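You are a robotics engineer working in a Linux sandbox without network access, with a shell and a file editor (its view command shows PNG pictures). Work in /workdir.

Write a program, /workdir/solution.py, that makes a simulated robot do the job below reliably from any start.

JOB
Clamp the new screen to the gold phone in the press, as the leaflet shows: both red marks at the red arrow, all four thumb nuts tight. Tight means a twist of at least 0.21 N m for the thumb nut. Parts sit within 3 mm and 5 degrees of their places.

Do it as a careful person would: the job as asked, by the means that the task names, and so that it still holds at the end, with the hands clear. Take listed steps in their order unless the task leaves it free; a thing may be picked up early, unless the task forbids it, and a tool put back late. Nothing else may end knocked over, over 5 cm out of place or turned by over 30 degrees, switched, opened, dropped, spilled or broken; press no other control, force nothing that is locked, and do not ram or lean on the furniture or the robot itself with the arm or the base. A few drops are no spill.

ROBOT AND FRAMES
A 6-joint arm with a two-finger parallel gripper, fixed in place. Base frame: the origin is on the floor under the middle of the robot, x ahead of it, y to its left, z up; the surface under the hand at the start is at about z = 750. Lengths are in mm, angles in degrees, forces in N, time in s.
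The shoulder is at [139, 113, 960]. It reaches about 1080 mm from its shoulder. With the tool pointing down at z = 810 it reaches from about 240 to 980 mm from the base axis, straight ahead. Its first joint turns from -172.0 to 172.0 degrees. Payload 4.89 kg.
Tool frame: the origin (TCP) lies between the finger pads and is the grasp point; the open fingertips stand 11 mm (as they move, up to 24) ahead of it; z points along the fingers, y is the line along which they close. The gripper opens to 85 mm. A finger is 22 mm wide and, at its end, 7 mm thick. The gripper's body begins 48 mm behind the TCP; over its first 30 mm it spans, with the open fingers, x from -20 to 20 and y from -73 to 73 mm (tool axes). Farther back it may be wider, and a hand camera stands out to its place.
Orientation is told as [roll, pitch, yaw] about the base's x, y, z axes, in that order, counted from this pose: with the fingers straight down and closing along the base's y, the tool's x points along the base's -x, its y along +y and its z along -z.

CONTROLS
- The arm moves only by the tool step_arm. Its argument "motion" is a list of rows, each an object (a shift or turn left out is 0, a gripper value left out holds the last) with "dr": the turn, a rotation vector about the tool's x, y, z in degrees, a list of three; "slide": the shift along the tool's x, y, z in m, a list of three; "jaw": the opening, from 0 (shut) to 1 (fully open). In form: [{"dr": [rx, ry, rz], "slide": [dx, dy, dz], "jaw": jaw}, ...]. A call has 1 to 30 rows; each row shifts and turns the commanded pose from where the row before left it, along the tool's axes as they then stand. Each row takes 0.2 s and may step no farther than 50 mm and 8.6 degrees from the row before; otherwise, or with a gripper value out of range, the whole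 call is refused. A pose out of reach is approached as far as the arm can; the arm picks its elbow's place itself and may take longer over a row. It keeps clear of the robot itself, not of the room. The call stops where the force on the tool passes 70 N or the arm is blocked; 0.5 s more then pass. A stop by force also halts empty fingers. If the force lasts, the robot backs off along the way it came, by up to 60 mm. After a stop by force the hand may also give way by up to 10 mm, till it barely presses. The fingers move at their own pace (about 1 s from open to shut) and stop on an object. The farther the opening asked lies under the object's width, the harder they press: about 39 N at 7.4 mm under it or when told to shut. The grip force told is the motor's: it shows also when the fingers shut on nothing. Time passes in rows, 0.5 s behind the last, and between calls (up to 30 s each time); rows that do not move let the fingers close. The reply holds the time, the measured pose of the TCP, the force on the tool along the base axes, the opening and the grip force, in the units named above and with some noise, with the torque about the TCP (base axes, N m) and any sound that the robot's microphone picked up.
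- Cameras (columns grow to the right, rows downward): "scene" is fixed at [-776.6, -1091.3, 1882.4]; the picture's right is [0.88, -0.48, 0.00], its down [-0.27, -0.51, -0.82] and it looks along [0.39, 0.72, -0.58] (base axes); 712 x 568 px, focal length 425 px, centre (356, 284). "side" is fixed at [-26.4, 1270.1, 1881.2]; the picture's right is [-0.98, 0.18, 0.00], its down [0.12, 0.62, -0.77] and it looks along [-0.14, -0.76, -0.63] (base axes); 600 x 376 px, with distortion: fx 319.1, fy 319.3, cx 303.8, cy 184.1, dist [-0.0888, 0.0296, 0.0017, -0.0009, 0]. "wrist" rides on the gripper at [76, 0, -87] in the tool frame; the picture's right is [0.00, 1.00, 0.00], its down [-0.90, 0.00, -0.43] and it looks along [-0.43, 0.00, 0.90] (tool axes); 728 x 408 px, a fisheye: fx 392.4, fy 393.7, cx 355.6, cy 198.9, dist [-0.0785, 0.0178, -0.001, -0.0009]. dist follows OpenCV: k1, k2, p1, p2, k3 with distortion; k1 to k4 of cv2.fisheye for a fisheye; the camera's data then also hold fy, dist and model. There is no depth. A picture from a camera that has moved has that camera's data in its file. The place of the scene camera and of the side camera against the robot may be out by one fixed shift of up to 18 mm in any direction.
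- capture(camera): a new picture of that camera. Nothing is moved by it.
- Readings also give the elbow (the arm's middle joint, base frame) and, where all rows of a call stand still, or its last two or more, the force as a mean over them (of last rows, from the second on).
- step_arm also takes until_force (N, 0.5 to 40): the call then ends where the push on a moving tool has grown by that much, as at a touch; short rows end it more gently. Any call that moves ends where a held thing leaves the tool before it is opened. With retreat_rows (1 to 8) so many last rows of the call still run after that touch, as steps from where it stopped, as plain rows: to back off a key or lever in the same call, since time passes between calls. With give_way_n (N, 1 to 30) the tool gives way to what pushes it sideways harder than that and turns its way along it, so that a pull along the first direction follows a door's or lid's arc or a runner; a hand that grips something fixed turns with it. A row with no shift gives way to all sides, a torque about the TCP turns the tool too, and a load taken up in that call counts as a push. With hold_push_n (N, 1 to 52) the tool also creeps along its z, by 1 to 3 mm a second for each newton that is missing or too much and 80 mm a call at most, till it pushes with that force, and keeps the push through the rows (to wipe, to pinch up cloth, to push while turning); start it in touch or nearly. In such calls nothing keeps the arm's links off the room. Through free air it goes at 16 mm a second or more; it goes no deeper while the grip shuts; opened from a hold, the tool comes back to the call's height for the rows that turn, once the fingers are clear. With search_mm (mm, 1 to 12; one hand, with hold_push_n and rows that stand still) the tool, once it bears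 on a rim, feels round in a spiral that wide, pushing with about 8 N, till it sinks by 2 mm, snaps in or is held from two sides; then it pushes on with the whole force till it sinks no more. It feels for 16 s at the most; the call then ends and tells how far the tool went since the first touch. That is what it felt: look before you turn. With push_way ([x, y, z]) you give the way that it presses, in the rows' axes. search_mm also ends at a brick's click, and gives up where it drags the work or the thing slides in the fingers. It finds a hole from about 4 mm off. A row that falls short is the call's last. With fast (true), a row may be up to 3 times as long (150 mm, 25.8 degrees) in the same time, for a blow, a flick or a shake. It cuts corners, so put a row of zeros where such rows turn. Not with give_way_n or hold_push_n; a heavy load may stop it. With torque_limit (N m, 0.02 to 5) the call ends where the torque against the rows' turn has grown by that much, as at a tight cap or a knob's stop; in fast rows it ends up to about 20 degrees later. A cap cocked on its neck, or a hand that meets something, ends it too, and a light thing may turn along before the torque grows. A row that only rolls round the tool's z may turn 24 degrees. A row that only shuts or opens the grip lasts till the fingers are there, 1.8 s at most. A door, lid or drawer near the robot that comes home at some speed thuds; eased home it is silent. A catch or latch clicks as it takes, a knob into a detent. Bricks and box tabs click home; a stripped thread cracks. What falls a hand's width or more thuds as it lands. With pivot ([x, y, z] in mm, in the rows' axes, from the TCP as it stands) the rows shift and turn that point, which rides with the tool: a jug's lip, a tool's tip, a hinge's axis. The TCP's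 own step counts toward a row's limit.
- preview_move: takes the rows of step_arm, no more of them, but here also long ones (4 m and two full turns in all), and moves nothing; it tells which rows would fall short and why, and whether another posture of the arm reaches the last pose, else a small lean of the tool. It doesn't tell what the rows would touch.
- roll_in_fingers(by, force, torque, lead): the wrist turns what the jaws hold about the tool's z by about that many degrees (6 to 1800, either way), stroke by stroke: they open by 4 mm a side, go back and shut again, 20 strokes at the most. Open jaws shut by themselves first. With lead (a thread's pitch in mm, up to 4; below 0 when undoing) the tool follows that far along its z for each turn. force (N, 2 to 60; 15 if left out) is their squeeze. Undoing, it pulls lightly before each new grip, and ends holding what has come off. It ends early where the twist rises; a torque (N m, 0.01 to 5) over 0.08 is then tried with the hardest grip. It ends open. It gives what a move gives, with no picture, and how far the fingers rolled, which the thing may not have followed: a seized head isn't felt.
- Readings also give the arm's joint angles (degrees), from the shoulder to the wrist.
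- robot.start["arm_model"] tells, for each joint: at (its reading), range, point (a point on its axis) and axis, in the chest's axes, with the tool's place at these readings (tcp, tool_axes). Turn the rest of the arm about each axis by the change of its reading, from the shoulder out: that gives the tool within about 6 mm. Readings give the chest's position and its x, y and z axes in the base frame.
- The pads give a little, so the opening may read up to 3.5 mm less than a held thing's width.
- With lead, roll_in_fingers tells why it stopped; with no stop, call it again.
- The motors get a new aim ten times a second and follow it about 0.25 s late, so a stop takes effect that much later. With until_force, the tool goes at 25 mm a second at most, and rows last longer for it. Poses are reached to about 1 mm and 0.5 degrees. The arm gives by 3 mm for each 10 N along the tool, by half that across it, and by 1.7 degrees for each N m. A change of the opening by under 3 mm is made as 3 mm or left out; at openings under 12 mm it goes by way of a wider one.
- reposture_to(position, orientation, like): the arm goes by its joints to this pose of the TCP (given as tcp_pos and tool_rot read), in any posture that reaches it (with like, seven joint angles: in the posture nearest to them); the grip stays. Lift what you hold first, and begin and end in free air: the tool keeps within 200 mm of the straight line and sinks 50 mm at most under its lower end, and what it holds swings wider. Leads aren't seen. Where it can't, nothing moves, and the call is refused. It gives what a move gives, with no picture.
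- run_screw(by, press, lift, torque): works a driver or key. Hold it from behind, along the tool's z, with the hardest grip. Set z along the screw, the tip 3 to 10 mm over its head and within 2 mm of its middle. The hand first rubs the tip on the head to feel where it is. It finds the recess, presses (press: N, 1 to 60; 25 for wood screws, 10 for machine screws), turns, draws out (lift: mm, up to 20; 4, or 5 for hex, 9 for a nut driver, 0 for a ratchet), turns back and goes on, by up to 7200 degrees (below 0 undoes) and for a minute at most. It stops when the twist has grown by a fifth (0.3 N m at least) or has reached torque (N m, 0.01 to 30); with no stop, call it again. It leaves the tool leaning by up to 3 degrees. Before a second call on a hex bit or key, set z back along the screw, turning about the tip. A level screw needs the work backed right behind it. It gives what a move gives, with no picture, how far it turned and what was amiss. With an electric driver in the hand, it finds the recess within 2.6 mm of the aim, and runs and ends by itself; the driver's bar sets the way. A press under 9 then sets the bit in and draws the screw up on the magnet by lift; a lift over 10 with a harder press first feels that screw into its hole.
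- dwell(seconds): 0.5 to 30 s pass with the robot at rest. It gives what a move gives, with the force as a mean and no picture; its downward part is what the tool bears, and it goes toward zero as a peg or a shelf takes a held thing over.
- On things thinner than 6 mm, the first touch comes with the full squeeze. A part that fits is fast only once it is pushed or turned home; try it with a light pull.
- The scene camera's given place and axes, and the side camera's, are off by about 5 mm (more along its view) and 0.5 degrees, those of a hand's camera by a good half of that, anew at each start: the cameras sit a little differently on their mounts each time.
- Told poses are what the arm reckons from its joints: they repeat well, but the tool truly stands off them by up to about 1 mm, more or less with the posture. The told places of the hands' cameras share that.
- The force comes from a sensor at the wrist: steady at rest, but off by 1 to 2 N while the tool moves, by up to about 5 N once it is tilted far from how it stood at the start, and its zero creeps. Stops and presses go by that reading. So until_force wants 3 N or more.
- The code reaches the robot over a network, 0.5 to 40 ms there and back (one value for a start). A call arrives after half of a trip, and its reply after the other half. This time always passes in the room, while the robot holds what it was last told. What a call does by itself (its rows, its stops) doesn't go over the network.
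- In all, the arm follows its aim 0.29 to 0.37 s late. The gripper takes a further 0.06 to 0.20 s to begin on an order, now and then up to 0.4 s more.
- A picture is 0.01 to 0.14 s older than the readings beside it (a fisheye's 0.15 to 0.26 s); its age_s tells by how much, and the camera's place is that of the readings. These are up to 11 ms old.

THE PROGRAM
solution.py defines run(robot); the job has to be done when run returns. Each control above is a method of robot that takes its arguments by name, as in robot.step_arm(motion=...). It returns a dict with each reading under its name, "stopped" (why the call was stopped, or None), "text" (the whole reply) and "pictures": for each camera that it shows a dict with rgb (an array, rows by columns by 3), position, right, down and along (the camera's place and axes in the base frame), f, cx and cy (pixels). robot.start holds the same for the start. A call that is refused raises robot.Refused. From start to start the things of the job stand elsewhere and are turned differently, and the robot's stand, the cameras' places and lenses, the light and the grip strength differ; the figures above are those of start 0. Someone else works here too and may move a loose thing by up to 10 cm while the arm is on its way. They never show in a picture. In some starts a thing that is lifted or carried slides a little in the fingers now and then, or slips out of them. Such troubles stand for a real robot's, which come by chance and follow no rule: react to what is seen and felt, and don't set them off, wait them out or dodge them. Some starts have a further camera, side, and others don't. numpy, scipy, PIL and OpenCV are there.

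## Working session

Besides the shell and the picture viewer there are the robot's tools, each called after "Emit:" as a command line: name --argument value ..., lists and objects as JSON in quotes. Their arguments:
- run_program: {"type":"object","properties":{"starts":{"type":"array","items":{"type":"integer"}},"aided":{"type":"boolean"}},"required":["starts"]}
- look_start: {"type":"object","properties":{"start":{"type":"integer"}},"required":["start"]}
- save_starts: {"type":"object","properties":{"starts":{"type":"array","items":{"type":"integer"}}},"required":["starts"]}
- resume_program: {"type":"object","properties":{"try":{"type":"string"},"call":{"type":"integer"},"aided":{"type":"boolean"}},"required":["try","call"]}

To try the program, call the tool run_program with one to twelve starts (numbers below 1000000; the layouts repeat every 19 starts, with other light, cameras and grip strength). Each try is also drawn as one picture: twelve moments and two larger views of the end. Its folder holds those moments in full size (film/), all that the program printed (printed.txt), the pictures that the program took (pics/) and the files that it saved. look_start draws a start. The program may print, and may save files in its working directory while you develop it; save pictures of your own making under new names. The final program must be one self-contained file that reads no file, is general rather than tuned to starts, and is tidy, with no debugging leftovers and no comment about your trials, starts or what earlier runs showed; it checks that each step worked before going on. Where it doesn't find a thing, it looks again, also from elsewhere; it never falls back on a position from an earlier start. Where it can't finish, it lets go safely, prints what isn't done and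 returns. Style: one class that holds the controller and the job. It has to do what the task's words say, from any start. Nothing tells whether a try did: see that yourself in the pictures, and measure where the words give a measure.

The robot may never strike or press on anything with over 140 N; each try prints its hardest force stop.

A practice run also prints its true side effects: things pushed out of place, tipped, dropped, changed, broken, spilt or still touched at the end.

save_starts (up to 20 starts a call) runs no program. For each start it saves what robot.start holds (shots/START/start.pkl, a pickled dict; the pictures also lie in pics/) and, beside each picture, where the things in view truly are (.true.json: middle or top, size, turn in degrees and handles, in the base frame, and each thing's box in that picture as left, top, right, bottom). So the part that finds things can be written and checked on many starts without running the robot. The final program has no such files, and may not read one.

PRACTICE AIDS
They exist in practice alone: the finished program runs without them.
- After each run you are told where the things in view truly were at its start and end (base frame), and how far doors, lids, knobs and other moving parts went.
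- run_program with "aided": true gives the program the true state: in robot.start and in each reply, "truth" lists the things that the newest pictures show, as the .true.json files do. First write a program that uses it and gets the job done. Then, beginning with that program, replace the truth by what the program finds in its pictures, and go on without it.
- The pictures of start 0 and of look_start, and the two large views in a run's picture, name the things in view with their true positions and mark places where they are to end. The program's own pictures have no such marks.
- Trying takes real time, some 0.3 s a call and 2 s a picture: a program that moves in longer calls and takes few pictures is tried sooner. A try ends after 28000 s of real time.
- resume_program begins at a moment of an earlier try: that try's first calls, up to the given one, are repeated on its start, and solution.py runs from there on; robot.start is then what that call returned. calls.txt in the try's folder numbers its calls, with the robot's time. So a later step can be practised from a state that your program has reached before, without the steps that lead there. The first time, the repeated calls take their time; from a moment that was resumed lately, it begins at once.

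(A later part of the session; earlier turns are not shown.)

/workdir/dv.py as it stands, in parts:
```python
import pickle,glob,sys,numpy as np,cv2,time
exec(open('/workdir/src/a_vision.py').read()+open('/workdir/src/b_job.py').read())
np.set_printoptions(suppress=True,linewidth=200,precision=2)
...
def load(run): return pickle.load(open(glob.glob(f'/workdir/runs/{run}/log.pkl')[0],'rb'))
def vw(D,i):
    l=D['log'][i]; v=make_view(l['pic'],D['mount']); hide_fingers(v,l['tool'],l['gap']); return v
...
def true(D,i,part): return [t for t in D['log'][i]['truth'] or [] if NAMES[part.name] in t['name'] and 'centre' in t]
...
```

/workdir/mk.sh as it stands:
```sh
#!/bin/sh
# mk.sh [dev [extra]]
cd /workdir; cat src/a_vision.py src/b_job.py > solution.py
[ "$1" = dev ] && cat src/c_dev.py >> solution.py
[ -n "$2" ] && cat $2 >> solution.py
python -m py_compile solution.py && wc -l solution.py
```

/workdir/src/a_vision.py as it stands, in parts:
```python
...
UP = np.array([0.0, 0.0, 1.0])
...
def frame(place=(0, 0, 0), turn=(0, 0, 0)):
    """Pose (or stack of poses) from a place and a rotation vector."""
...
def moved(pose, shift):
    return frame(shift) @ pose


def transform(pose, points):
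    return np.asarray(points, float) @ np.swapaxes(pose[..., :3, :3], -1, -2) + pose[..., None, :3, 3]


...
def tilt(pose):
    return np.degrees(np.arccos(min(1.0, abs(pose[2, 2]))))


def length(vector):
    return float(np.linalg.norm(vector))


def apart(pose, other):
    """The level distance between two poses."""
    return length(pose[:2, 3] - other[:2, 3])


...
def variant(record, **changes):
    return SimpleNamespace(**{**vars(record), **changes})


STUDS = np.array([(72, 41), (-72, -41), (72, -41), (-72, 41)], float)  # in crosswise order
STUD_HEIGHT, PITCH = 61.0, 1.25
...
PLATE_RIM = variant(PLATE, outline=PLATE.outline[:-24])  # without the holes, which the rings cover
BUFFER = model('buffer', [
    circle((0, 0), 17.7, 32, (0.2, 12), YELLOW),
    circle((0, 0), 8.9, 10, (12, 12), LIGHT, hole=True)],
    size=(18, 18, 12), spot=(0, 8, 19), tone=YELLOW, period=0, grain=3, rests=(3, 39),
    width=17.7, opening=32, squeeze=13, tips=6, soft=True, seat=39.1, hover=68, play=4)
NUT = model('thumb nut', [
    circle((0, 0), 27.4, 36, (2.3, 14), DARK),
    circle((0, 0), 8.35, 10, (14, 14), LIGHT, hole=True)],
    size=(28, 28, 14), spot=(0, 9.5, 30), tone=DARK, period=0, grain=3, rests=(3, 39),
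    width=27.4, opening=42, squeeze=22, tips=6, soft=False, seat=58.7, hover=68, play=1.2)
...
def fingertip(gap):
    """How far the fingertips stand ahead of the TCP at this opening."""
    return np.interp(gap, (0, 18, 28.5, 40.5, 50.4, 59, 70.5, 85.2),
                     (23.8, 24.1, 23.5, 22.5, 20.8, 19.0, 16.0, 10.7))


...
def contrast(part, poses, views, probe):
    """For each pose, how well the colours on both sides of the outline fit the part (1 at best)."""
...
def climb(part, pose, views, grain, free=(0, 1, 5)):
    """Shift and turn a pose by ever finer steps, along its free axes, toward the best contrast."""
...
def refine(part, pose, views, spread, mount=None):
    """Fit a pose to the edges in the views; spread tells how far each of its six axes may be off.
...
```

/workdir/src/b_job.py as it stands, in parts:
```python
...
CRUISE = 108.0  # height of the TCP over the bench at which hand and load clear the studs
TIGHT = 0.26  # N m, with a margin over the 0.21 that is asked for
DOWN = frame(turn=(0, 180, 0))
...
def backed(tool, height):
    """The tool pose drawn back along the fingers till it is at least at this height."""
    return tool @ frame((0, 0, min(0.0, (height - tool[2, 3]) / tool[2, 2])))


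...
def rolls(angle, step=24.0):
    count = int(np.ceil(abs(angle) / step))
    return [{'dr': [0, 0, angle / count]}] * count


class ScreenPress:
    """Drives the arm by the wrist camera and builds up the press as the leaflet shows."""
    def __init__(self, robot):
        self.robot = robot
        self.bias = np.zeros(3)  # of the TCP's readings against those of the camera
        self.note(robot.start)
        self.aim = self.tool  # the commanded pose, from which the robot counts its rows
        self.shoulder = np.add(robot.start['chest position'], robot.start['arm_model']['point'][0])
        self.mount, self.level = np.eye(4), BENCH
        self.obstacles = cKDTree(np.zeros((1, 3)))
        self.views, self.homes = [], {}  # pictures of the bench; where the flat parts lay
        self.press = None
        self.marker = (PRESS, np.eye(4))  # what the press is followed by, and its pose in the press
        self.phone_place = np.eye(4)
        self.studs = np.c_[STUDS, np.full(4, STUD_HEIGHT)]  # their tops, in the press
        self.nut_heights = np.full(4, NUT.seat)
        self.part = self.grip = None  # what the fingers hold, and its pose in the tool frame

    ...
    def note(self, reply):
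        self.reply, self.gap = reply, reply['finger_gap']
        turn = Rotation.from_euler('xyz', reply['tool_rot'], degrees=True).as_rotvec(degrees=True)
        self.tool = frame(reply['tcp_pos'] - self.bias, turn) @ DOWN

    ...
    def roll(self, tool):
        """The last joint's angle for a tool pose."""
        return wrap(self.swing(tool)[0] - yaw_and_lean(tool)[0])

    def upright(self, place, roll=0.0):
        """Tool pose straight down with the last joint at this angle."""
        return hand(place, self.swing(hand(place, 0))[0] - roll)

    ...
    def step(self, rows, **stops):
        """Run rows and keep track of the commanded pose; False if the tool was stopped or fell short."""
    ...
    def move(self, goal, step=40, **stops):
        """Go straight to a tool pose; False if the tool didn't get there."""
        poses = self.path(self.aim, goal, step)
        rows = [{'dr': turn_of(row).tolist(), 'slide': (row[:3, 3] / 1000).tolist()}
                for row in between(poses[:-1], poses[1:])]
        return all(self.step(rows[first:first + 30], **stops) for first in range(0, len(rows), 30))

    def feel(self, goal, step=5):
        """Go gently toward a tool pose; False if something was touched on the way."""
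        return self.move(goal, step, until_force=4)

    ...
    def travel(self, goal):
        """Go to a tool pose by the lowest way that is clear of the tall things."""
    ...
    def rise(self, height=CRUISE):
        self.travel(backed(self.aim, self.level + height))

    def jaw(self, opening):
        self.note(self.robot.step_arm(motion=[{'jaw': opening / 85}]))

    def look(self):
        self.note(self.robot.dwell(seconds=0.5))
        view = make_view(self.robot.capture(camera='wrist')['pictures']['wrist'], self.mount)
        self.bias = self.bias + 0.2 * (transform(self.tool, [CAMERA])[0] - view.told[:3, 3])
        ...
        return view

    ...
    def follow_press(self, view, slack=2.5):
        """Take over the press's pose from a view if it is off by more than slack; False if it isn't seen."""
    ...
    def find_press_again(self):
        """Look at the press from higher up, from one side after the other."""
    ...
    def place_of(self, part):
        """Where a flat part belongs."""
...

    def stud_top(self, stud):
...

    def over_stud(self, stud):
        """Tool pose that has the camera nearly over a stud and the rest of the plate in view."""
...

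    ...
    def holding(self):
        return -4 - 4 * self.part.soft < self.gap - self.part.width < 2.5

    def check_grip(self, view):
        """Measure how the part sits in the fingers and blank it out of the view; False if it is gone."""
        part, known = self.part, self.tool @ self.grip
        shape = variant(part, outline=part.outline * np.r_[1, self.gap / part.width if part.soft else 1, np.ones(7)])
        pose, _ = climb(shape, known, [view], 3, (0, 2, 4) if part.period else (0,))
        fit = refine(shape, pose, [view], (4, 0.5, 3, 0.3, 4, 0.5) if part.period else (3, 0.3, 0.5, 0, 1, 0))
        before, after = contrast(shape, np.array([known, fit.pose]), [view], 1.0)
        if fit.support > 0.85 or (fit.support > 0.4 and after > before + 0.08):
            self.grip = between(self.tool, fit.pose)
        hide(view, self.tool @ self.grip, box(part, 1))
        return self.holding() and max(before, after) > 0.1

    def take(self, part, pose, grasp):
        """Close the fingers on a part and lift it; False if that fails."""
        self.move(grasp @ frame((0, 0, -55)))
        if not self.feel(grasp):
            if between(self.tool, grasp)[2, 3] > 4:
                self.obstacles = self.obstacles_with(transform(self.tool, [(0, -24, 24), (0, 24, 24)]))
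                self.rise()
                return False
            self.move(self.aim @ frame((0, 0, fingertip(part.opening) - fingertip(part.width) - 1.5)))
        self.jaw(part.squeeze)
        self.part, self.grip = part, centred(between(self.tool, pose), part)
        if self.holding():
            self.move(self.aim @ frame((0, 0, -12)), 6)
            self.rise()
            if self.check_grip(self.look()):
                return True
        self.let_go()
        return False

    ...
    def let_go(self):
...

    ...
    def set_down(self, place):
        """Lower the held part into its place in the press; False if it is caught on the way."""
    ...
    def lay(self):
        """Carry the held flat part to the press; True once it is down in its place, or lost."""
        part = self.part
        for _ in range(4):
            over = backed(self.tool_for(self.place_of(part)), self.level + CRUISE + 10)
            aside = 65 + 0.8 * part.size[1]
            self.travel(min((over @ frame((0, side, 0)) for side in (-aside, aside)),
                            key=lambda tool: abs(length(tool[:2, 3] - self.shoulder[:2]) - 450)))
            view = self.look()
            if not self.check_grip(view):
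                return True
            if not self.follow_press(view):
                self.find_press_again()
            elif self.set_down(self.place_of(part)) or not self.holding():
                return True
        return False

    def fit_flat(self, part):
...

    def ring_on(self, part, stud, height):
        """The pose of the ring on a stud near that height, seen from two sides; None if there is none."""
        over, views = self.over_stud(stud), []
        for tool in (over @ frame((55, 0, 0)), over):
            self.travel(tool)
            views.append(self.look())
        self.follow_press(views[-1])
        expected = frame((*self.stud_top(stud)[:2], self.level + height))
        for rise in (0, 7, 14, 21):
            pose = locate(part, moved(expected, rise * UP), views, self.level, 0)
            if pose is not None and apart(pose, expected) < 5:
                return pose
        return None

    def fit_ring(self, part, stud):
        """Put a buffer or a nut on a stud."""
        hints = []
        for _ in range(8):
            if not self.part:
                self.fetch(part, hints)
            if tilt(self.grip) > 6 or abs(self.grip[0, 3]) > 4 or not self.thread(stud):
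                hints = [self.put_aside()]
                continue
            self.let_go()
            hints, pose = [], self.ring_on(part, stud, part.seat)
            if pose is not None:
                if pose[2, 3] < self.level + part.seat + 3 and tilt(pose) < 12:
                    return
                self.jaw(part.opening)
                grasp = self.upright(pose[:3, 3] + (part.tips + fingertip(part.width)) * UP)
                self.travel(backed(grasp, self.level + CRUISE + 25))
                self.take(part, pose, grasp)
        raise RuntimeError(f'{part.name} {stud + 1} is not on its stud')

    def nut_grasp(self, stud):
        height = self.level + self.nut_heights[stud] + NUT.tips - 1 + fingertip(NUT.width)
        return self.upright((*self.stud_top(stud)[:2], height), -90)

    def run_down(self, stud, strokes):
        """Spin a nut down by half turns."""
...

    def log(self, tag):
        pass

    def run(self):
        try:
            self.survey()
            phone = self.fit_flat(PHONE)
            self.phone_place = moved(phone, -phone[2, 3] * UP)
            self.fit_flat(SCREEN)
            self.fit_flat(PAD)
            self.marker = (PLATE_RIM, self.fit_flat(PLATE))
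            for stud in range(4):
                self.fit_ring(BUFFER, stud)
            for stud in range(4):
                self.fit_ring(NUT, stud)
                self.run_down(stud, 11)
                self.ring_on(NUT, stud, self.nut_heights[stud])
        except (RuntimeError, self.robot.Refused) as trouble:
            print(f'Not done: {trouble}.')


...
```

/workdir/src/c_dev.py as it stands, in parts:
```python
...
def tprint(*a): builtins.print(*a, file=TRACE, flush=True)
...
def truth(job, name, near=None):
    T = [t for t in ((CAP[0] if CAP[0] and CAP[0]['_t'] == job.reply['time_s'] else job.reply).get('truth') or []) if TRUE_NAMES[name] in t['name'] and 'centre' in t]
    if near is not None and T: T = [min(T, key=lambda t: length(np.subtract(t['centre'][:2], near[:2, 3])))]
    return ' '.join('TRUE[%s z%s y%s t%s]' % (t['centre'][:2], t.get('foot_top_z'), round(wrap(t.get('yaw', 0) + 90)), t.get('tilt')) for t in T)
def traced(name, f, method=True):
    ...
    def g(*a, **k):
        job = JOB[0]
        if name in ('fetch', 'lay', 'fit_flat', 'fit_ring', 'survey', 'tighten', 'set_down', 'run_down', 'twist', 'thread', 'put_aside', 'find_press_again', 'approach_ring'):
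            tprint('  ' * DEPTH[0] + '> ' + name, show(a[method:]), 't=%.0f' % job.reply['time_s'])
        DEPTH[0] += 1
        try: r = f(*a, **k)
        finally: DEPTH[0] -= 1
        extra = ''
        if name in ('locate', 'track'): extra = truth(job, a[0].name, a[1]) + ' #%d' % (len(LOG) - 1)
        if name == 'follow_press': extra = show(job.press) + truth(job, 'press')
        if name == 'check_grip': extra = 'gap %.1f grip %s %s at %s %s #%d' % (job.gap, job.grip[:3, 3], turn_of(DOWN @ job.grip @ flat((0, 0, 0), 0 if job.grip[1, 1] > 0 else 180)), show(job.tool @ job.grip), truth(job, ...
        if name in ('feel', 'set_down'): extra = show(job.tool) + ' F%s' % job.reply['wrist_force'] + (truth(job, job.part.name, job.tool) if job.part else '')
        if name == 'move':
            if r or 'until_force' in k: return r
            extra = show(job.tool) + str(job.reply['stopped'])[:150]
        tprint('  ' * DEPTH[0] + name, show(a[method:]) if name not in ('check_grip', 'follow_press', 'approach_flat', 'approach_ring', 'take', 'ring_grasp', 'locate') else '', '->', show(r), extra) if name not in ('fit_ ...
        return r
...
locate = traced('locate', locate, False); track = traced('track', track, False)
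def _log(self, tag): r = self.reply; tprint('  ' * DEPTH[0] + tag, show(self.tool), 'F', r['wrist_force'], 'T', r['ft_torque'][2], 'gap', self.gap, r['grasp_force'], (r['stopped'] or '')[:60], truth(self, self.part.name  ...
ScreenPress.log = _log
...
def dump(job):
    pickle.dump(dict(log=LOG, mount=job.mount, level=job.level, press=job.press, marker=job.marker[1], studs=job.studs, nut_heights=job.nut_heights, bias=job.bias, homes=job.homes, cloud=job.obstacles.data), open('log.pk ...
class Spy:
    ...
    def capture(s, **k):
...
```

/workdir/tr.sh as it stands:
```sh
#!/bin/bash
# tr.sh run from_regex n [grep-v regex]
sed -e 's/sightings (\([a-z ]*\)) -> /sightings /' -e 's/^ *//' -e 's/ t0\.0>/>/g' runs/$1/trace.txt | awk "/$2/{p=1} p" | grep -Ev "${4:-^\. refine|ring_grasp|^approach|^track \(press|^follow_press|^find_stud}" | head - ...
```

View /workdir/v/a.png

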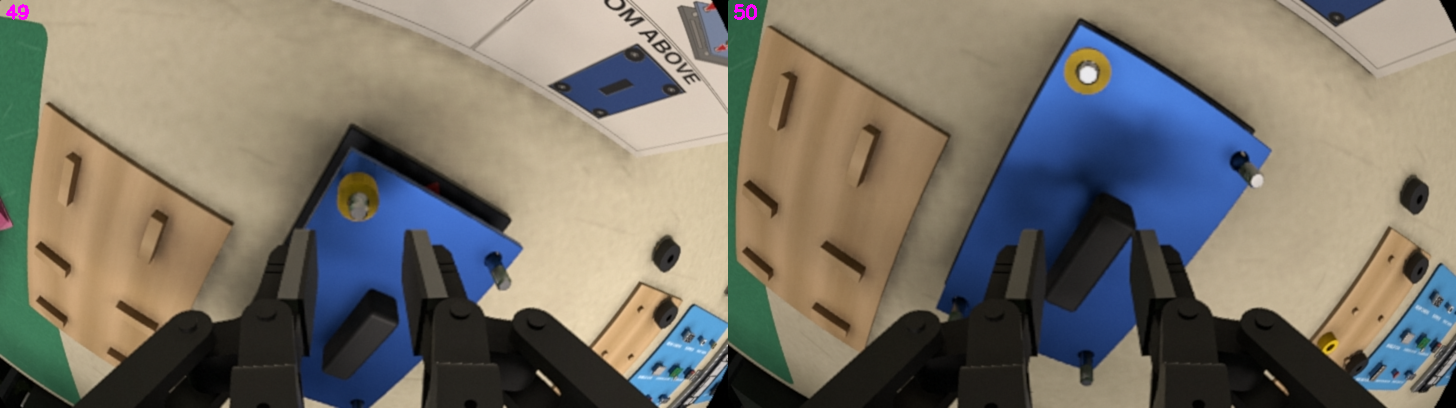

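```bash
cd /workdir && cat > t10.py <<'E'
from dv import *
def on_stud(part, foot, views):
    wall = variant(part, outline=part.outline[:-10])
    poses = frame(foot + np.arange(-12, 24, 2)[:, None] * UP)
    pose, score = climb(wall, poses[contrast(wall, poses, views, 2).argmax()], views, 2, (0, 1, 2))
    fit = refine(wall, pose, views, (2, 2, 2, 0, 0, 0))
    return fit, score
for r in ('019_start2','019_start18','019_start11','019_start1'):
    D=load(r); L=D['log']
    for i,l in enumerate(L[:-1]):
        if l['press'] is None or l['part'] or L[i+1]['part']: continue
        S=transform(L[i+1]['press'],np.c_[STUDS,np.full(4,61)])
        loc=transform(np.linalg.inv(L[i+1]['tool']),S)
        k=np.linalg.norm(loc[:,:2]-(55,0),axis=1).argmin()
        if length(loc[k,:2]-(55,0))<5 and loc[k,2]<60 and apart(l['tool'],frame(S[k]))<5:
            views=[vw(D,i),vw(D,i+1)]; t=''
            for part in (BUFFER,NUT):
                fit,score=on_stud(part,np.r_[S[k,:2],D['level']+part.seat],views)
                T=[x for x in true(D,i+1,part) if length(np.subtract(x['centre'][:2],S[k,:2]))<15]
                t+=' | sc %.2f sup %.2f off %.1f %s T%s'%(score,fit.support,apart(fit.pose,frame(S[k])),fit.pose[:3,3],[(x['centre'][:2],x['foot_top_z'][0]) for x in T])
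            print(r[9:],i,k,t)
E
python t10.py | cut -c1-230
```

```text
2 44 0  | sc 1.00 sup 1.00 off 0.4 [546.45  -0.36 789.37] T[([547.0, 0.0], 789.0)] | sc 0.09 sup 0.13 off 3.0 [546.9   -3.46 813.26] T[]
2 51 1  | sc 1.00 sup 1.00 off 0.3 [ 624.22 -146.75  788.12] T[([624.0, -146.0], 789.0)] | sc 0.09 sup 0.12 off 2.9 [ 623.56 -143.98  814.25] T[]
2 58 2  | sc 1.00 sup 1.00 off 0.7 [628.3   -2.18 789.  ] T[([628.0, -2.0], 789.0)] | sc 0.09 sup 0.10 off 2.3 [628.24  -5.21 813.89] T[]
2 65 3  | sc 1.00 sup 1.00 off 0.3 [ 541.73 -144.34  789.01] T[([542.0, -144.0], 789.0)] | sc 0.12 sup 0.10 off 3.1 [ 542.08 -141.36  813.03] T[]
2 72 0  | sc 0.26 sup 0.23 off 1.2 [546.42  -1.68 786.29] T[] | sc 0.84 sup 0.76 off 0.2 [545.98  -0.46 808.79] T[([546.0, 0.0], 809.0)]
2 74 0  | sc 0.31 sup 0.27 off 4.8 [543.65   3.59 800.39] T[] | sc 0.81 sup 0.76 off 0.1 [546.16  -0.6  802.08] T[([546.0, 0.0], 802.0)]
2 81 1  | sc 0.30 sup 0.22 off 1.4 [ 623.69 -145.42  784.78] T[] | sc 0.80 sup 0.86 off 0.4 [ 624.34 -146.61  809.28] T[([624.0, -146.0], 809.0)]
2 83 1  | sc 0.29 sup 0.28 off 3.8 [ 626.19 -149.93  795.82] T[] | sc 0.76 sup 0.79 off 0.5 [ 623.93 -146.35  801.97] T[([624.0, -146.0], 802.0)]
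2 90 2  | sc 0.27 sup 0.23 off 0.9 [627.21  -2.73 787.19] T[] | sc 0.75 sup 0.75 off 0.6 [627.54  -2.63 808.86] T[([628.0, -2.0], 809.0)]
2 92 2  | sc 0.32 sup 0.30 off 4.4 [629.97   1.08 797.96] T[] | sc 0.67 sup 0.78 off 0.6 [627.57  -2.64 802.2 ] T[([628.0, -2.0], 802.0)]
2 99 3  | sc 0.30 sup 0.23 off 0.6 [ 541.94 -143.84  787.27] T[] | sc 0.82 sup 0.81 off 0.3 [ 541.91 -144.12  808.86] T[([542.0, -144.0], 809.0)]
2 101 3  | sc 0.39 sup 0.30 off 4.4 [ 539.09 -147.75  798.83] T[] | sc 0.80 sup 0.81 off 0.5 [ 541.84 -143.94  802.15] T[([542.0, -144.0], 802.0)]
18 49 0  | sc 1.00 sup 0.95 off 0.8 [ 664.04 -210.95  789.66] T[([664.0, -211.0], 789.0)] | sc 0.10 sup 0.10 off 0.6 [ 664.13 -210.86  812.27] T[]
11 43 0  | sc 1.00 sup 0.97 off 0.6 [ 644.33 -305.19  788.36] T[([645.0, -304.0], 789.0)] | sc 0.09 sup 0.12 off 2.1 [ 641.74 -305.79  811.58] T[]
1 43 0  | sc 0.23 sup 0.19 off 5.1 [ 664.38 -225.19  782.81] T[] | sc 0.02 sup 0.07 off 0.4 [ 667.4  -221.53  807.23] T[]
1 50 0  | sc 1.00 sup 1.00 off 0.1 [ 667.62 -221.26  788.38] T[([667.0, -221.0], 789.0)] | sc 0.16 sup 0.12 off 3.1 [ 664.67 -220.74  804.91] T[]
1 59 0  | sc 1.00 sup 0.98 off 0.1 [ 667.69 -221.32  788.69] T[([667.0, -222.0], 789.0)] | sc 0.12 sup 0.13 off 6.5 [ 666.26 -214.97  804.33] T[]
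1 68 0  | sc 1.00 sup 1.00 off 0.8 [ 666.96 -221.54  788.64] T[([667.0, -222.0], 789.0)] | sc 0.13 sup 0.15 off 3.8 [ 663.94 -221.58  803.66] T[]
1 77 0  | sc 1.00 sup 0.98 off 1.5 [ 667.26 -222.75  788.64] T[([667.0, -223.0], 789.0)] | sc 0.14 sup 0.12 off 3.8 [ 664.21 -222.74  803.67] T[]
1 86 1  | sc 1.00 sup 1.00 off 0.4 [ 511.22 -276.22  787.62] T[([510.0, -277.0], 789.0)] | sc 0.16 sup 0.19 off 3.3 [ 514.09 -277.5   804.29] T[]
1 93 2  | sc 1.00 sup 1.00 off 0.9 [ 652.38 -302.77  788.59] T[([652.0, -303.0], 789.0)] | sc 0.09 sup 0.13 off 2.1 [ 654.26 -300.37  815.82] T[]
1 106 3  | sc 1.00 sup 1.00 off 1.1 [ 526.4  -196.29  787.89] T[([525.0, -196.0], 789.0)] | sc 0.14 sup 0.14 off 3.1 [ 529.13 -196.14  812.99] T[]
1 113 0  | sc 0.37 sup 0.33 off 2.4 [ 670.08 -221.08  793.68] T[] | sc 0.67 sup 0.78 off 1.5 [ 667.12 -222.67  809.31] T[([667.0, -223.0], 809.0)]
```

```bash
cd /workdir && W=330 ./tr.sh 019_start1 'fit_ring \(buffer' 28 '^\. refine (pres)|^track|^follow|^ring_gr|^find_stud|^\. refine' | cut -c1-230; python dv.py 019_start1 3 .7 40 41 42 43 44 45;  tail -3 runs/019_start2/calls.txt | cut -c1-200
```

```text
> fit_ring (buffer 0) t=215
> fetch (buffer ()) t=215
sightings ((P<447.3 -251.7 752.2 y0.0> view1) (P<271.4 -398.0 752.2 y0.0> view2) (P<547.1 -470.7 752.2 y0.0> view11) (P<334.8 -493.8 752.2 y0.0> view2)) 
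> approach_ring (buffer P<447.3 -251.7 752.2 y0.0> view1) t=220
locate  -> P<449.5 -249.9 752.2 y0.3 t5.1> TRUE[[449.0, -251.0] z[750.0, 762.0] y-34 t0] #38
locate  -> P<450.0 -251.0 748.5 y0.0 t0.5> TRUE[[449.0, -251.0] z[750.0, 762.0] y-34 t0] #39
approach_ring  -> (P<450.0 -251.0 748.5 y0.0> view38 T<450.0 -251.0 778.6 y-20.0>) 
feel (T<450.0 -251.0 778.6 y-20.0>) -> True T<450.1 -250.6 778.8 y-20.0 t0.1> F[-0.3, 0.2, 0.5]
check_grip  -> True gap 13.6 grip [-0.06 -0.   30.34] [ 0.  -0.1  0. ] at P<449.9 -250.6 826.8 y-20.0 t0.1> TRUE[[369.0, -210.0] z[750.0, 762.0] y-27 t0] #40
take  -> True 
> thread (0) t=235
check_grip  -> True gap 13.6 grip [-0.06 -0.   30.34] [ 0.  -0.1  0. ] at P<615.4 -239.7 831.4 y-160.6 t0.4> TRUE[[547.0, -472.0] z[748.0, 771.0] y136 t28] #41
> set_down (P<667.3 -221.4 788.3 y-160.7>) t=241
check_grip  -> True gap 13.6 grip [-0.06 -0.   30.34] [ 0.  -0.1  0. ] at P<667.3 -221.1 817.1 y-160.6 t0.1> TRUE[[547.0, -472.0] z[748.0, 771.0] y136 t28] #42
feel (T<667.3 -221.4 813.6 y-160.7 t0.1> 3) -> True T<667.4 -221.3 813.8 y-161.1 t0.2> F[-0.7, -0.2, 0.2]TRUE[[547.0, -472.0] z[748.0, 771.0] y136 t28]
set_down (P<667.3 -221.4 788.3 y-160.7>) -> True T<667.4 -221.3 813.8 y-161.1 t0.2> F[-0.7, -0.2, 0.2]TRUE[[547.0, -472.0] z[748.0, 771.0] y136 t28]
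thread (0) -> True 
locate  -> None TRUE[[547.0, -472.0] z[748.0, 771.0] y136 t28] #44
locate  -> None TRUE[[547.0, -472.0] z[748.0, 771.0] y136 t28] #44
locate  -> None TRUE[[547.0, -472.0] z[748.0, 771.0] y136 t28] #44
locate  -> None TRUE[[547.0, -472.0] z[748.0, 771.0] y136 t28] #44
ring_on (buffer 0 39.10) -> None 
> fetch (buffer ()) t=255
sightings ((P<271.4 -398.0 752.2 y0.0> view2) (P<547.1 -470.7 752.2 y0.0> view11) (P<334.8 -493.8 752.2 y0.0> view2)) 
> approach_ring (buffer P<271.4 -398.0 752.2 y0.0> view2) t=260
locate  -> P<267.8 -398.4 752.1 y-0.0 t2.3> TRUE[[269.0, -399.0] z[750.0, 762.0] y-3 t0] #45
locate  -> P<268.9 -399.2 749.1 y-0.0 t0.5> TRUE[[269.0, -399.0] z[750.0, 762.0] y-3 t0] #46
approach_ring  -> (P<268.9 -399.2 749.1 y0.0> view45 T<268.9 -399.2 779.2 y-80.0>) 
670 949.2 s step_arm
671 950.2 s dwell
672 950.2 s capture
```

View /workdir/v/a.png

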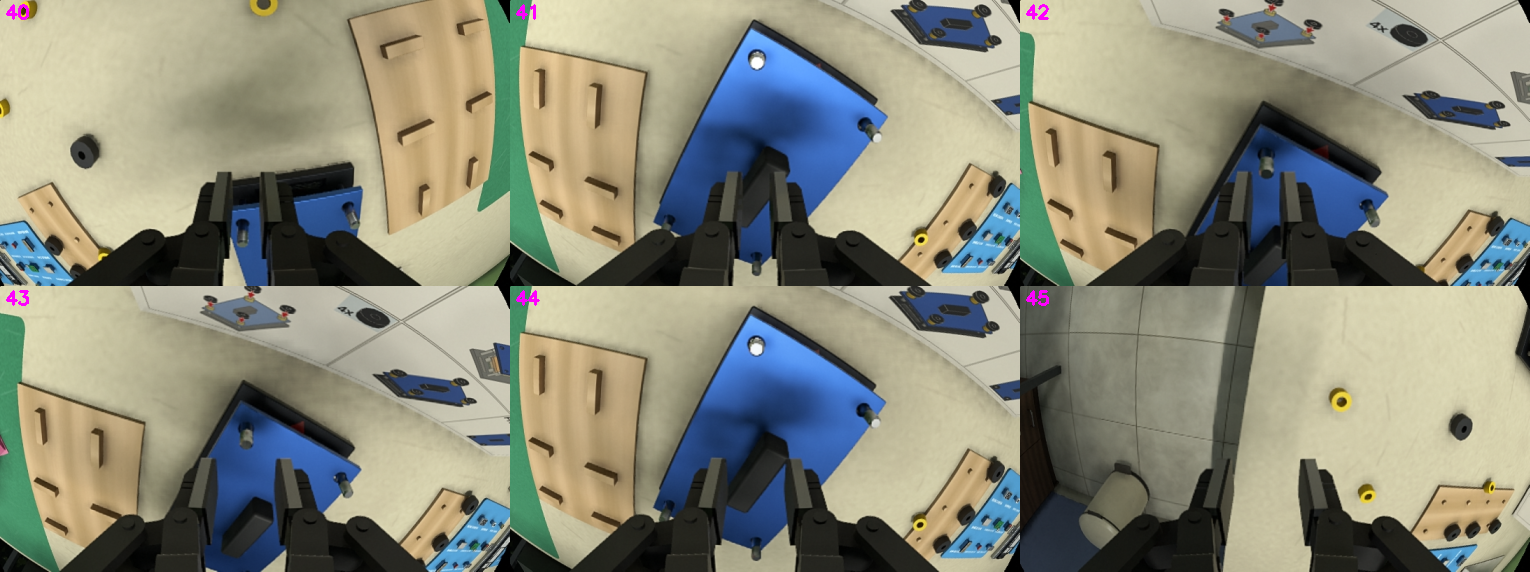

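```bash
cd /workdir && python - <<'E'
s=open('src/b_job.py').read()
def sub(a,b,new):
    global s
    i=s.index(a); j=s.index(b,i) if b else len(s)
    s=s[:i]+new+s[j:]
s=s.replace("""        return -4 - 4 * self.part.soft < self.gap - self.part.width < 2.5
""","""        return -4 - 4 * self.part.soft < self.gap - self.part.width < 2.5 and self.reply['grasp_force'] > 2
""")
s=s.replace("""and blank it out of the view; False if it is gone.""","""and blank it out of the view; False if it isn't seen there.""")
s=s.replace("""            self.rise()
            if self.check_grip(self.look()):
                return True
        self.let_go()
        return False
""","""            self.rise()
            self.check_grip(self.look())
        if not self.holding():
            self.let_go()
        return self.part is not None
""")
s=s.replace("""            if not self.check_grip(view):
                return True
            if not self.follow_press(view):
                self.find_press_again()
            elif self.set_down(self.place_of(part)) or not self.holding():
                return True
        return False
""","""            if not self.check_grip(view):
                break
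            if not self.follow_press(view):
                self.find_press_again()
            elif self.set_down(self.place_of(part)) or not self.holding():
                return True
        return not self.holding()
""")
sub("    def ring_on(","    def fit_ring(",'''    def ring_on(self, part, stud):
        """The pose of the buffer or nut on a stud, seen from two sides; None if there is none."""
        over, views = self.over_stud(stud), []
        for tool in (over @ frame((55, 0, 0)), over):
            self.travel(tool)
            views.append(self.look())
        if not self.follow_press(views[-1]):
            self.find_press_again()
        if apart(over, self.over_stud(stud)) > 15:
            return self.ring_on(part, stud)
        wall = variant(part, outline=part.outline[:-10])
        poses = frame([(*self.stud_top(stud)[:2], self.level + part.seat + rise) for rise in range(-14, 24, 2)])
        pose, score = climb(wall, poses[contrast(wall, poses, views, 2).argmax()], views, 2, (0, 1, 2))
        fit = refine(wall, pose, views, (2, 2, 2, 0, 0, 0))
        return fit.pose if score > 0.5 and fit.support > 0.5 else None

''')
s=s.replace("self.ring_on(part, stud, part.seat)","self.ring_on(part, stud)").replace("self.ring_on(NUT, stud, self.nut_heights[stud])","self.ring_on(NUT, stud)")
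s=s.replace("if pose[2, 3] < self.level + part.seat + 3 and tilt(pose) < 12:","if pose[2, 3] < self.level + part.seat + 4:")
open('src/b_job.py','w').write(s)
s=open('src/c_dev.py').read()
s=s.replace("extra = 'gap %.1f grip %s %s at %s %s #%d' % (job.gap,","extra = 'gap %.1f f%.0f grip %s %s at %s %s #%d' % (job.gap, job.reply['grasp_force'],")
open('src/c_dev.py','w').write(s)
E
cat > mkstate.py <<'E'
import sys
from dv import *
D=load(sys.argv[1])
print("def restore(job):")
for k in ('mount','press','studs','nut_heights','bias'): print(f"    job.{k} = np.array({np.asarray(D[k]).tolist()})")
print(f"    job.level = {D['level']}; job.marker = (PLATE_RIM, np.array({D['marker'].tolist()}))")
print(f"    job.homes = {{k: np.array(v) for k, v in {({k:v.tolist() for k,v in D.get('homes',{}).items()})}.items()}}")
print("    job.note(job.robot.dwell(seconds=0.5)); job.aim = job.tool")
E
python mkstate.py 019_start2 > x1.py; cat >> x1.py <<'E'
def exp(job):
    restore(job)
    done = [0]*4; total=[0]*4
    for rnd in range(9):
        for stud in range(4):
            if done[stud] > 1: continue
            job.jaw(38); job.travel(backed(job.nut_grasp(stud), job.level + CRUISE)); job.feel(job.nut_grasp(stud))
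            z = job.robot.dwell(seconds=0.5); line = 'r%d s%d zero %.2f F%s |' % (rnd, stud, z['ft_torque'][2], z['wrist_force'])
            job.jaw(18); 
            for k in range(4):
                job.step(rolls(45, 12)); r = job.robot.dwell(seconds=0.5); total[stud] += 45
                line += ' %d: %.2f/%.2f' % (total[stud], job.reply['ft_torque'][2], r['ft_torque'][2])
                if abs(r['ft_torque'][2]) > 0.42: done[stud] += 1; break
            tprint(line, 'F', r['wrist_force'], 'grip', r['grasp_force'], truth(job, 'thumb nut', job.tool), r.get('sound'), [l for l in r['text'].split('\n') if 'ound' in l])
            job.nut_heights[stud] -= PITCH * (job.roll(job.tool) + 90) / 360
            job.jaw(38); job.rise()
    tprint(job.reply['text']); tprint([t for t in job.robot.capture(camera='wrist').get('truth') if 'nut' in t['name']])
ScreenPress.run = exp
E
sed -i 's/self.shoulder = np.add(robot.start\[.chest position.\], robot.start\[.arm_model.\]\[.point.\]\[0\])/&/' src/b_job.py; ./mk.sh dev x1.py
```

```text
1149 solution.py
```

Emit:
resume_program --try "019_start2" --call 671 --aided true

```text
start 2: the program ran to its end; ended at 1766 s after 542 calls; force stops 0; side effects: none; picture: runs/020_start2/film.png
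truly, at the start (base frame, mm): press base middle [585.0, -73.0, 781.0], turned -2.0 degrees; gold phone body middle [510.0, 114.0, 770.0], turned -95.0 degrees; new screen middle [518.0, 204.0, 767.0], turned -95.0 degrees; orange foam pad middle [638.0, 147.0, 770.0], turned -5.0 degrees; blue pressure plate middle [342.0, -161.0, 764.0], turned 138.0 degrees; yellow buffer middle [436.0, -13.0, 756.0], turned 118.0 degrees; yellow buffer middle [621.0, -311.0, 762.0], turned 97.0 degrees; yellow buffer middle [507.0, -223.0, 756.0], turned 148.0 degrees; yellow buffer middle [662.0, -224.0, 756.0], turned -135.0 degrees; thumb nut middle [460.0, -376.0, 763.0], turned 19.0 degrees; thumb nut middle [533.0, -369.0, 763.0], turned -54.0 degrees; thumb nut middle [579.0, -354.0, 763.0], turned -90.0 degrees; thumb nut middle [697.0, -440.0, 757.0], turned 164.0 degrees; press leaflet middle [808.0, -21.0, 883.0], turned -88.0 degrees; ribbed plywood board middle [561.0, 154.0, 758.0], turned -95.0 degrees; plywood peg board middle [551.0, -327.0, 755.0], turned -90.0 degrees
truly, at the end (base frame, mm): press base middle [585.0, -72.0, 781.0], turned -2.0 degrees; gold phone body middle [585.0, -72.0, 770.0], turned -3.0 degrees; new screen middle [586.0, -72.0, 774.0], turned -2.0 degrees; orange foam pad middle [585.0, -72.0, 779.0], turned 178.0 degrees; blue pressure plate middle [585.0, -73.0, 797.0], turned 177.0 degrees; yellow buffer middle [541.0, -142.0, 795.0], turned -162.0 degrees; yellow buffer middle [629.0, -2.0, 795.0], turned 15.0 degrees; yellow buffer middle [623.0, -146.0, 795.0], turned -40.0 degrees; yellow buffer middle [547.0, 1.0, 795.0], turned -171.0 degrees; thumb nut middle [629.0, -2.0, 809.0], turned -72.0 degrees; thumb nut middle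 [541.0, -142.0, 809.0], turned 37.0 degrees; thumb nut middle [623.0, -146.0, 809.0], turned 37.0 degrees; thumb nut middle [547.0, 2.0, 809.0], turned 69.0 degrees; plywood peg board middle [551.0, -327.0, 755.0], turned -90.0 degrees; press leaflet middle [808.0, -21.0, 883.0], turned -88.0 degrees; sim reader middle [511.0, -441.0, 765.0], turned -92.0 degrees
END t=1766 real=1485 cpu=4
```

```bash
cd /workdir; grep -E '^r[0-9]' runs/020_start2/trace.txt | sed 's/TRUE//' | cut -c1-215 | head -40; tail -2 runs/020_start2/trace.txt | cut -c1-900
```

```text
r0 s0 zero -0.04 F[-0.4, -1.0, 0.1] | 45: 0.03/0.02 90: 0.03/0.03 135: 0.03/0.01 180: -0.01/-0.01 F [-3.2, 2.3, 0.9] grip 21.7 [[546.0, 0.0] z[801.0, 816.0] y-128 t0] None []
r0 s1 zero 0.00 F[-0.2, -0.2, 0.3] | 45: 0.03/0.01 90: 0.02/0.01 135: 0.00/-0.02 180: 0.01/0.01 F [-4.1, -0.4, 0.5] grip 21.9 [[624.0, -146.0] z[802.0, 817.0] y-141 t0] None []
r0 s2 zero 0.00 F[0.1, -1.0, 0.5] | 45: -0.03/-0.06 90: -0.01/-0.03 135: -0.04/-0.05 180: -0.04/-0.05 F [0.4, -0.6, 0.5] grip 22.1 [[628.0, -2.0] z[801.0, 816.0] y53 t0] None []
r0 s3 zero -0.01 F[-0.5, -0.6, 0.0] | 45: 0.02/-0.01 90: 0.01/-0.03 135: 0.02/0.01 180: -0.05/-0.04 F [0.5, -0.8, -0.1] grip 21.7 [[542.0, -144.0] z[801.0, 816.0] y170 t0] None []
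r1 s0 zero -0.02 F[-0.1, -0.1, 1.0] | 225: 0.01/-0.01 270: 0.17/0.08 315: 0.20/0.15 360: 0.21/0.13 F [-3.7, -0.8, 0.6] grip 24.2 [[546.0, 0.0] z[801.0, 816.0] y160 t0] None []
r1 s1 zero 0.01 F[0.1, -0.8, 0.3] | 225: 0.10/0.01 270: 0.14/0.13 315: 0.30/0.19 360: 0.29/0.16 F [0.9, 0.1, 0.7] grip 24.3 [[624.0, -146.0] z[801.0, 816.0] y141 t0] None []
r1 s2 zero -0.02 F[-0.5, -0.9, 0.5] | 225: 0.18/0.15 270: 0.24/0.08 315: 0.28/0.20 360: 0.26/0.20 F [-2.9, -1.5, 0.0] grip 25.0 [[628.0, -2.0] z[801.0, 816.0] y24 t0] None []
r1 s3 zero -0.01 F[-0.4, -0.5, 0.7] | 225: 0.27/0.23 270: 0.29/0.18 315: 0.34/0.15 360: 0.31/0.22 F [-0.4, -0.5, 2.0] grip 24.7 [[542.0, -144.0] z[801.0, 816.0] y135 t0] None []
r2 s0 zero 0.01 F[-0.1, -0.3, 0.6] | 405: 0.18/0.12 450: 0.25/0.10 495: 0.22/0.19 540: 0.22/0.15 F [-4.9, -0.6, 2.2] grip 24.5 [[546.0, 0.0] z[801.0, 816.0] y160 t0] None []
r2 s1 zero 0.00 F[-0.2, -0.8, 0.8] | 405: 0.23/0.18 450: 0.41/0.22 495: 0.42/0.27 540: 0.42/0.31 F [-4.0, 0.3, 1.7] grip 24.7 [[624.0, -146.0] z[801.0, 816.0] y134 t0] None []
r2 s2 zero 0.00 F[0.4, -0.7, 0.6] | 405: 0.23/0.11 450: 0.23/0.15 495: 0.24/0.28 540: 0.26/0.14 F [0.8, -0.4, 1.1] grip 22.6 [[628.0, -2.0] z[801.0, 816.0] y23 t0] None []
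r2 s3 zero -0.03 F[-0.2, -0.4, 1.2] | 405: 0.30/0.18 450: 0.27/0.13 495: 0.26/0.17 540: 0.32/0.19 F [-1.3, -1.4, 0.4] grip 20.9 [[542.0, -144.0] z[801.0, 816.0] y134 t0] None []
r3 s0 zero 0.00 F[0.8, -0.4, 0.7] | 585: 0.24/0.15 630: 0.23/0.12 675: 0.24/0.14 720: 0.22/0.12 F [-2.2, -1.3, 0.4] grip 24.8 [[546.0, 0.0] z[801.0, 816.0] y160 t0] None []
r3 s1 zero -0.01 F[-0.2, -0.7, 0.9] | 585: 0.45/0.25 630: 0.39/0.21 675: 0.37/0.28 720: 0.36/0.19 F [2.0, -0.3, 0.5] grip 23.7 [[624.0, -146.0] z[801.0, 816.0] y133 t0] None []
r3 s2 zero -0.02 F[0.0, 0.1, 0.7] | 585: 0.25/0.14 630: 0.25/0.09 675: 0.24/0.13 720: 0.30/0.19 F [-5.2, -0.1, 2.6] grip 24.7 [[628.0, -2.0] z[801.0, 816.0] y23 t0] None []
r3 s3 zero -0.03 F[0.5, -0.4, 0.7] | 585: 0.28/0.13 630: 0.27/0.11 675: 0.27/0.19 720: 0.29/0.15 F [0.4, -1.2, 0.7] grip 20.3 [[542.0, -144.0] z[801.0, 816.0] y133 t0] None []
r4 s0 zero -0.01 F[0.0, -0.6, 0.7] | 765: 0.25/0.17 810: 0.21/0.15 855: 0.20/0.10 900: 0.26/0.11 F [-4.7, -0.7, 0.6] grip 25.5 [[546.0, 0.0] z[801.0, 816.0] y160 t0] None []
r4 s1 zero -0.03 F[-0.1, -0.7, 0.5] | 765: 0.29/0.21 810: 0.32/0.14 855: 0.12/0.04 900: 0.14/0.12 F [-2.7, -0.9, -0.3] grip 21.4 [[624.0, -146.0] z[801.0, 816.0] y129 t0] None []
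r4 s2 zero -0.02 F[-0.7, -0.3, 0.5] | 765: 0.13/0.08 810: 0.27/0.18 855: 0.27/0.15 900: 0.25/0.16 F [-0.1, 0.2, 0.4] grip 24.6 [[628.0, -2.0] z[801.0, 816.0] y22 t0] None []
r4 s3 zero -0.02 F[-0.4, 0.2, -0.1] | 765: 0.30/0.21 810: 0.29/0.19 855: 0.28/0.23 900: 0.32/0.20 F [0.6, -1.1, -0.1] grip 21.0 [[542.0, -143.0] z[801.0, 816.0] y132 t0] None []
r5 s0 zero -0.02 F[0.1, -0.5, 0.6] | 945: 0.25/0.20 990: 0.25/0.21 1035: 0.23/0.12 1080: 0.25/0.08 F [-4.9, 0.3, 0.1] grip 24.6 [[546.0, 0.0] z[801.0, 816.0] y160 t0] None []
r5 s1 zero -0.02 F[0.1, -1.1, 0.4] | 945: 0.10/0.10 990: -0.01/-0.01 1035: 0.09/0.04 1080: 0.10/0.06 F [-2.2, -1.4, 0.6] grip 19.9 [[623.0, -146.0] z[801.0, 816.0] y129 t0] None []
r5 s2 zero 0.00 F[0.6, -0.5, 0.3] | 945: 0.17/0.16 990: 0.22/0.21 1035: 0.28/0.22 1080: 0.29/0.22 F [2.5, 0.3, 0.3] grip 24.9 [[628.0, -2.0] z[801.0, 816.0] y21 t0] None []
r5 s3 zero -0.01 F[0.1, -0.9, 0.0] | 945: 0.34/0.17 990: 0.29/0.20 1035: 0.22/0.21 1080: 0.40/0.28 F [-3.0, -3.0, -4.2] grip 22.8 [[541.0, -143.0] z[801.0, 816.0] y131 t0] None []
r6 s0 zero 0.00 F[0.2, -0.2, -0.3] | 1125: 0.20/0.14 1170: 0.26/0.20 1215: 0.21/0.18 1260: 0.26/0.08 F [0.3, -0.8, -1.7] grip 24.9 [[547.0, 2.0] z[801.0, 816.0] y159 t0] None []
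r6 s1 zero -0.02 F[0.0, -0.2, 0.2] | 1125: -0.02/-0.08 1170: -0.04/-0.02 1215: 0.00/-0.04 1260: 0.02/0.01 F [-4.2, 0.0, -0.9] grip 21.3 [[623.0, -146.0] z[801.0, 816.0] y127 t0] None []
r6 s2 zero -0.02 F[-0.4, -0.4, 0.4] | 1125: 0.25/0.13 1170: 0.29/0.15 1215: 0.31/0.19 1260: 0.32/0.18 F [5.3, 0.6, -0.5] grip 24.9 [[629.0, -2.0] z[801.0, 816.0] y20 t0] None []
r6 s3 zero -0.02 F[0.4, -0.1, 0.0] | 1125: 0.33/0.29 1170: 0.36/0.19 1215: 0.42/0.32 1260: 0.42/0.31 F [-4.8, -1.1, 0.1] grip 23.8 [[541.0, -142.0] z[801.0, 816.0] y129 t0] None []
r7 s0 zero -0.01 F[-0.6, -0.3, -0.1] | 1305: 0.21/0.14 1350: 0.25/0.19 1395: 0.25/0.19 1440: 0.20/0.08 F [-1.3, -1.8, -0.3] grip 24.8 [[547.0, 2.0] z[801.0, 816.0] y159 t0] None []
r7 s1 zero 0.00 F[1.0, -0.9, -0.5] | 1305: -0.02/-0.08 1350: -0.01/-0.01 1395: 0.01/-0.11 1440: -0.05/-0.15 F [-5.6, 1.0, -1.2] grip 21.6 [[623.0, -146.0] z[801.0, 816.0] y127 t0] None []
r7 s2 zero 0.01 F[-0.1, 0.0, -0.6] | 1305: 0.20/0.18 1350: 0.27/0.23 1395: 0.31/0.18 1440: 0.34/0.24 F [4.7, 0.0, -0.8] grip 24.9 [[629.0, -2.0] z[801.0, 816.0] y19 t0] None []
r7 s3 zero -0.01 F[0.0, -0.5, -0.4] | 1305: 0.45/0.40 1350: 0.37/0.29 1395: 0.38/0.21 1440: 0.35/0.25 F [-2.1, -1.0, 0.0] grip 23.4 [[541.0, -142.0] z[801.0, 816.0] y128 t0] None []
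r8 s0 zero -0.02 F[-0.1, -0.6, -0.9] | 1485: 0.26/0.14 1530: 0.25/0.15 1575: 0.23/0.16 1620: 0.20/0.09 F [0.6, 0.7, -0.5] grip 25.2 [[547.0, 2.0] z[801.0, 816.0] y159 t0] None []
r8 s1 zero 0.00 F[0.9, 0.1, 0.2] | 1485: -0.04/-0.07 1530: -0.02/-0.10 1575: 0.04/-0.07 1620: -0.02/-0.10 F [-5.0, 0.7, -0.6] grip 19.7 [[623.0, -146.0] z[801.0, 816.0] y127 t0] None []
r8 s2 zero -0.04 F[0.9, -0.2, -0.4] | 1485: 0.20/0.10 1530: 0.31/0.20 1575: 0.36/0.27 1620: 0.33/0.25 F [5.4, -0.8, -0.9] grip 23.9 [[629.0, -2.0] z[801.0, 816.0] y18 t0] None []
r8 s3 zero -0.02 F[0.2, -0.1, -0.7] | 1485: 0.35/0.29 1530: 0.34/0.22 1575: 0.36/0.23 1620: 0.33/0.21 F [-4.1, 0.8, 0.8] grip 21.2 [[541.0, -142.0] z[801.0, 816.0] y127 t0] None []
chest axes: [[1.0, 0.0, 0.0], [0.0, 1.0, 0.0], [0.0, 0.0, 1.0]]
[{'name': 'thumb nut', 'centre': [629.0, -2.0, 809.0], 'size': [28.0, 28.0, 15.0], 'yaw': -72.0, 'tilt': 0, 'foot_top_z': [801.0, 816.0]}, {'name': 'thumb nut', 'centre': [541.0, -142.0, 809.0], 'size': [28.0, 28.0, 15.0], 'yaw': 37.0, 'tilt': 0, 'foot_top_z': [801.0, 816.0]}, {'name': 'thumb nut', 'centre': [623.0, -146.0, 809.0], 'size': [28.0, 28.0, 15.0], 'yaw': 37.0, 'tilt': 0, 'foot_top_z': [801.0, 816.0]}, {'name': 'thumb nut', 'centre': [547.0, 2.0, 809.0], 'size': [28.0, 28.0, 15.0], 'yaw': 69.0, 'tilt': 0, 'foot_top_z': [801.0, 816.0]}]
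```

```bash
cd /workdir && python - <<'E'
s=open('src/b_job.py').read()
def sub(a,b,new):
    global s
    i=s.index(a); j=s.index(b,i) if b else len(s)
    s=s[:i]+new+s[j:]
s=s.replace("        self.nut_heights = np.full(4, NUT.seat)\n","")
s=s.replace("TIGHT = 0.26  # N m, with a margin over the 0.21 that is asked for","SNUG, TIGHT = 0.12, 0.32  # N m; the latter with a margin over the 0.21 that is asked for")
sub("    def ring_on(","        wall = variant",'''    def ring_on(self, part, stud):
        """The pose of the buffer or nut on a stud, seen from two sides; None if there is none."""
        for _ in range(3):
            over, views = self.over_stud(stud), []
            for tool in (over @ frame((55, 0, 0)), over):
                self.travel(tool)
                views.append(self.look())
            if not self.follow_press(views[-1]):
                self.find_press_again()
            if apart(over, self.over_stud(stud)) < 15:
                break
''')
s=s.replace('''"""Put a buffer or a nut on a stud."""''','''"""Put a buffer or a nut on a stud; returns its pose there."""''')
s=s.replace("""self.level + part.seat + 4:
                    return
""","""self.level + part.seat + 4:
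                    return pose
""")
sub("    def nut_grasp(","    def log(",'''    def twist(self, nut, torque, step, strokes):
        """Turn a nut by half turns till it resists with this torque; the angle that took, or None."""
        grasp = self.upright(nut[:3, 3] + (NUT.tips - 1 + fingertip(NUT.width)) * UP, -90)
        self.jaw(38)
        self.travel(backed(grasp, self.level + CRUISE + 6))
        angle = None
        for stroke in range(strokes if self.feel(grasp) else 0):
            self.jaw(0 if torque > SNUG else NUT.squeeze)
            self.log('grip')
            if not self.step(rolls(180, step), torque_limit=torque):
                angle = 180 * stroke + self.roll(self.tool) + 90
            self.log('stroke')
            self.jaw(38)
            if angle is not None or stroke == strokes - 1:
                break
            grasp = moved(grasp, -PITCH / 2 * UP)
            self.step(rolls(-180))
            self.move(grasp)
        self.rise(CRUISE + 6)
        return angle

    def nut_on(self, stud):
        pose = self.ring_on(NUT, stud)
        if pose is None:
            raise RuntimeError(f'thumb nut {stud + 1} is no longer seen on its stud')
        return pose

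    def tighten(self):
        """Draw the nuts down crosswise, round by round, till none of them gives any more."""
        for stud in range(4):
            self.twist(self.nut_on(stud), SNUG, 12, 6)
        for _ in range(4):
            angles = [self.twist(self.nut_on(stud), TIGHT, 6, 2) for stud in range(4)]
            if all(angle is not None and angle < 5 for angle in angles):
                return
        raise RuntimeError('the thumb nuts are not all tight')

''')
s=s.replace("""                self.fit_ring(NUT, stud)
                self.run_down(stud, 11)
                self.ring_on(NUT, stud)
""","""                self.twist(self.fit_ring(NUT, stud), SNUG, 24, 11)
            self.tighten()
""")
open('src/b_job.py','w').write(s)
s=open('src/c_dev.py').read()
s=s.replace(" nut_heights=job.nut_heights,","").replace("(r['stopped'] or '')[:60]","(r['stopped'] or '')[:130]")
open('src/c_dev.py','w').write(s)
E
sed -i "s/,'nut_heights'//" mkstate.py; python mkstate.py 019_start2 > x1.py; cat >> x1.py <<'E'
def exp(job):
    restore(job)
    job.tighten()
ScreenPress.run = exp
E
./mk.sh dev x1.py
```

```text
1149 solution.py
```

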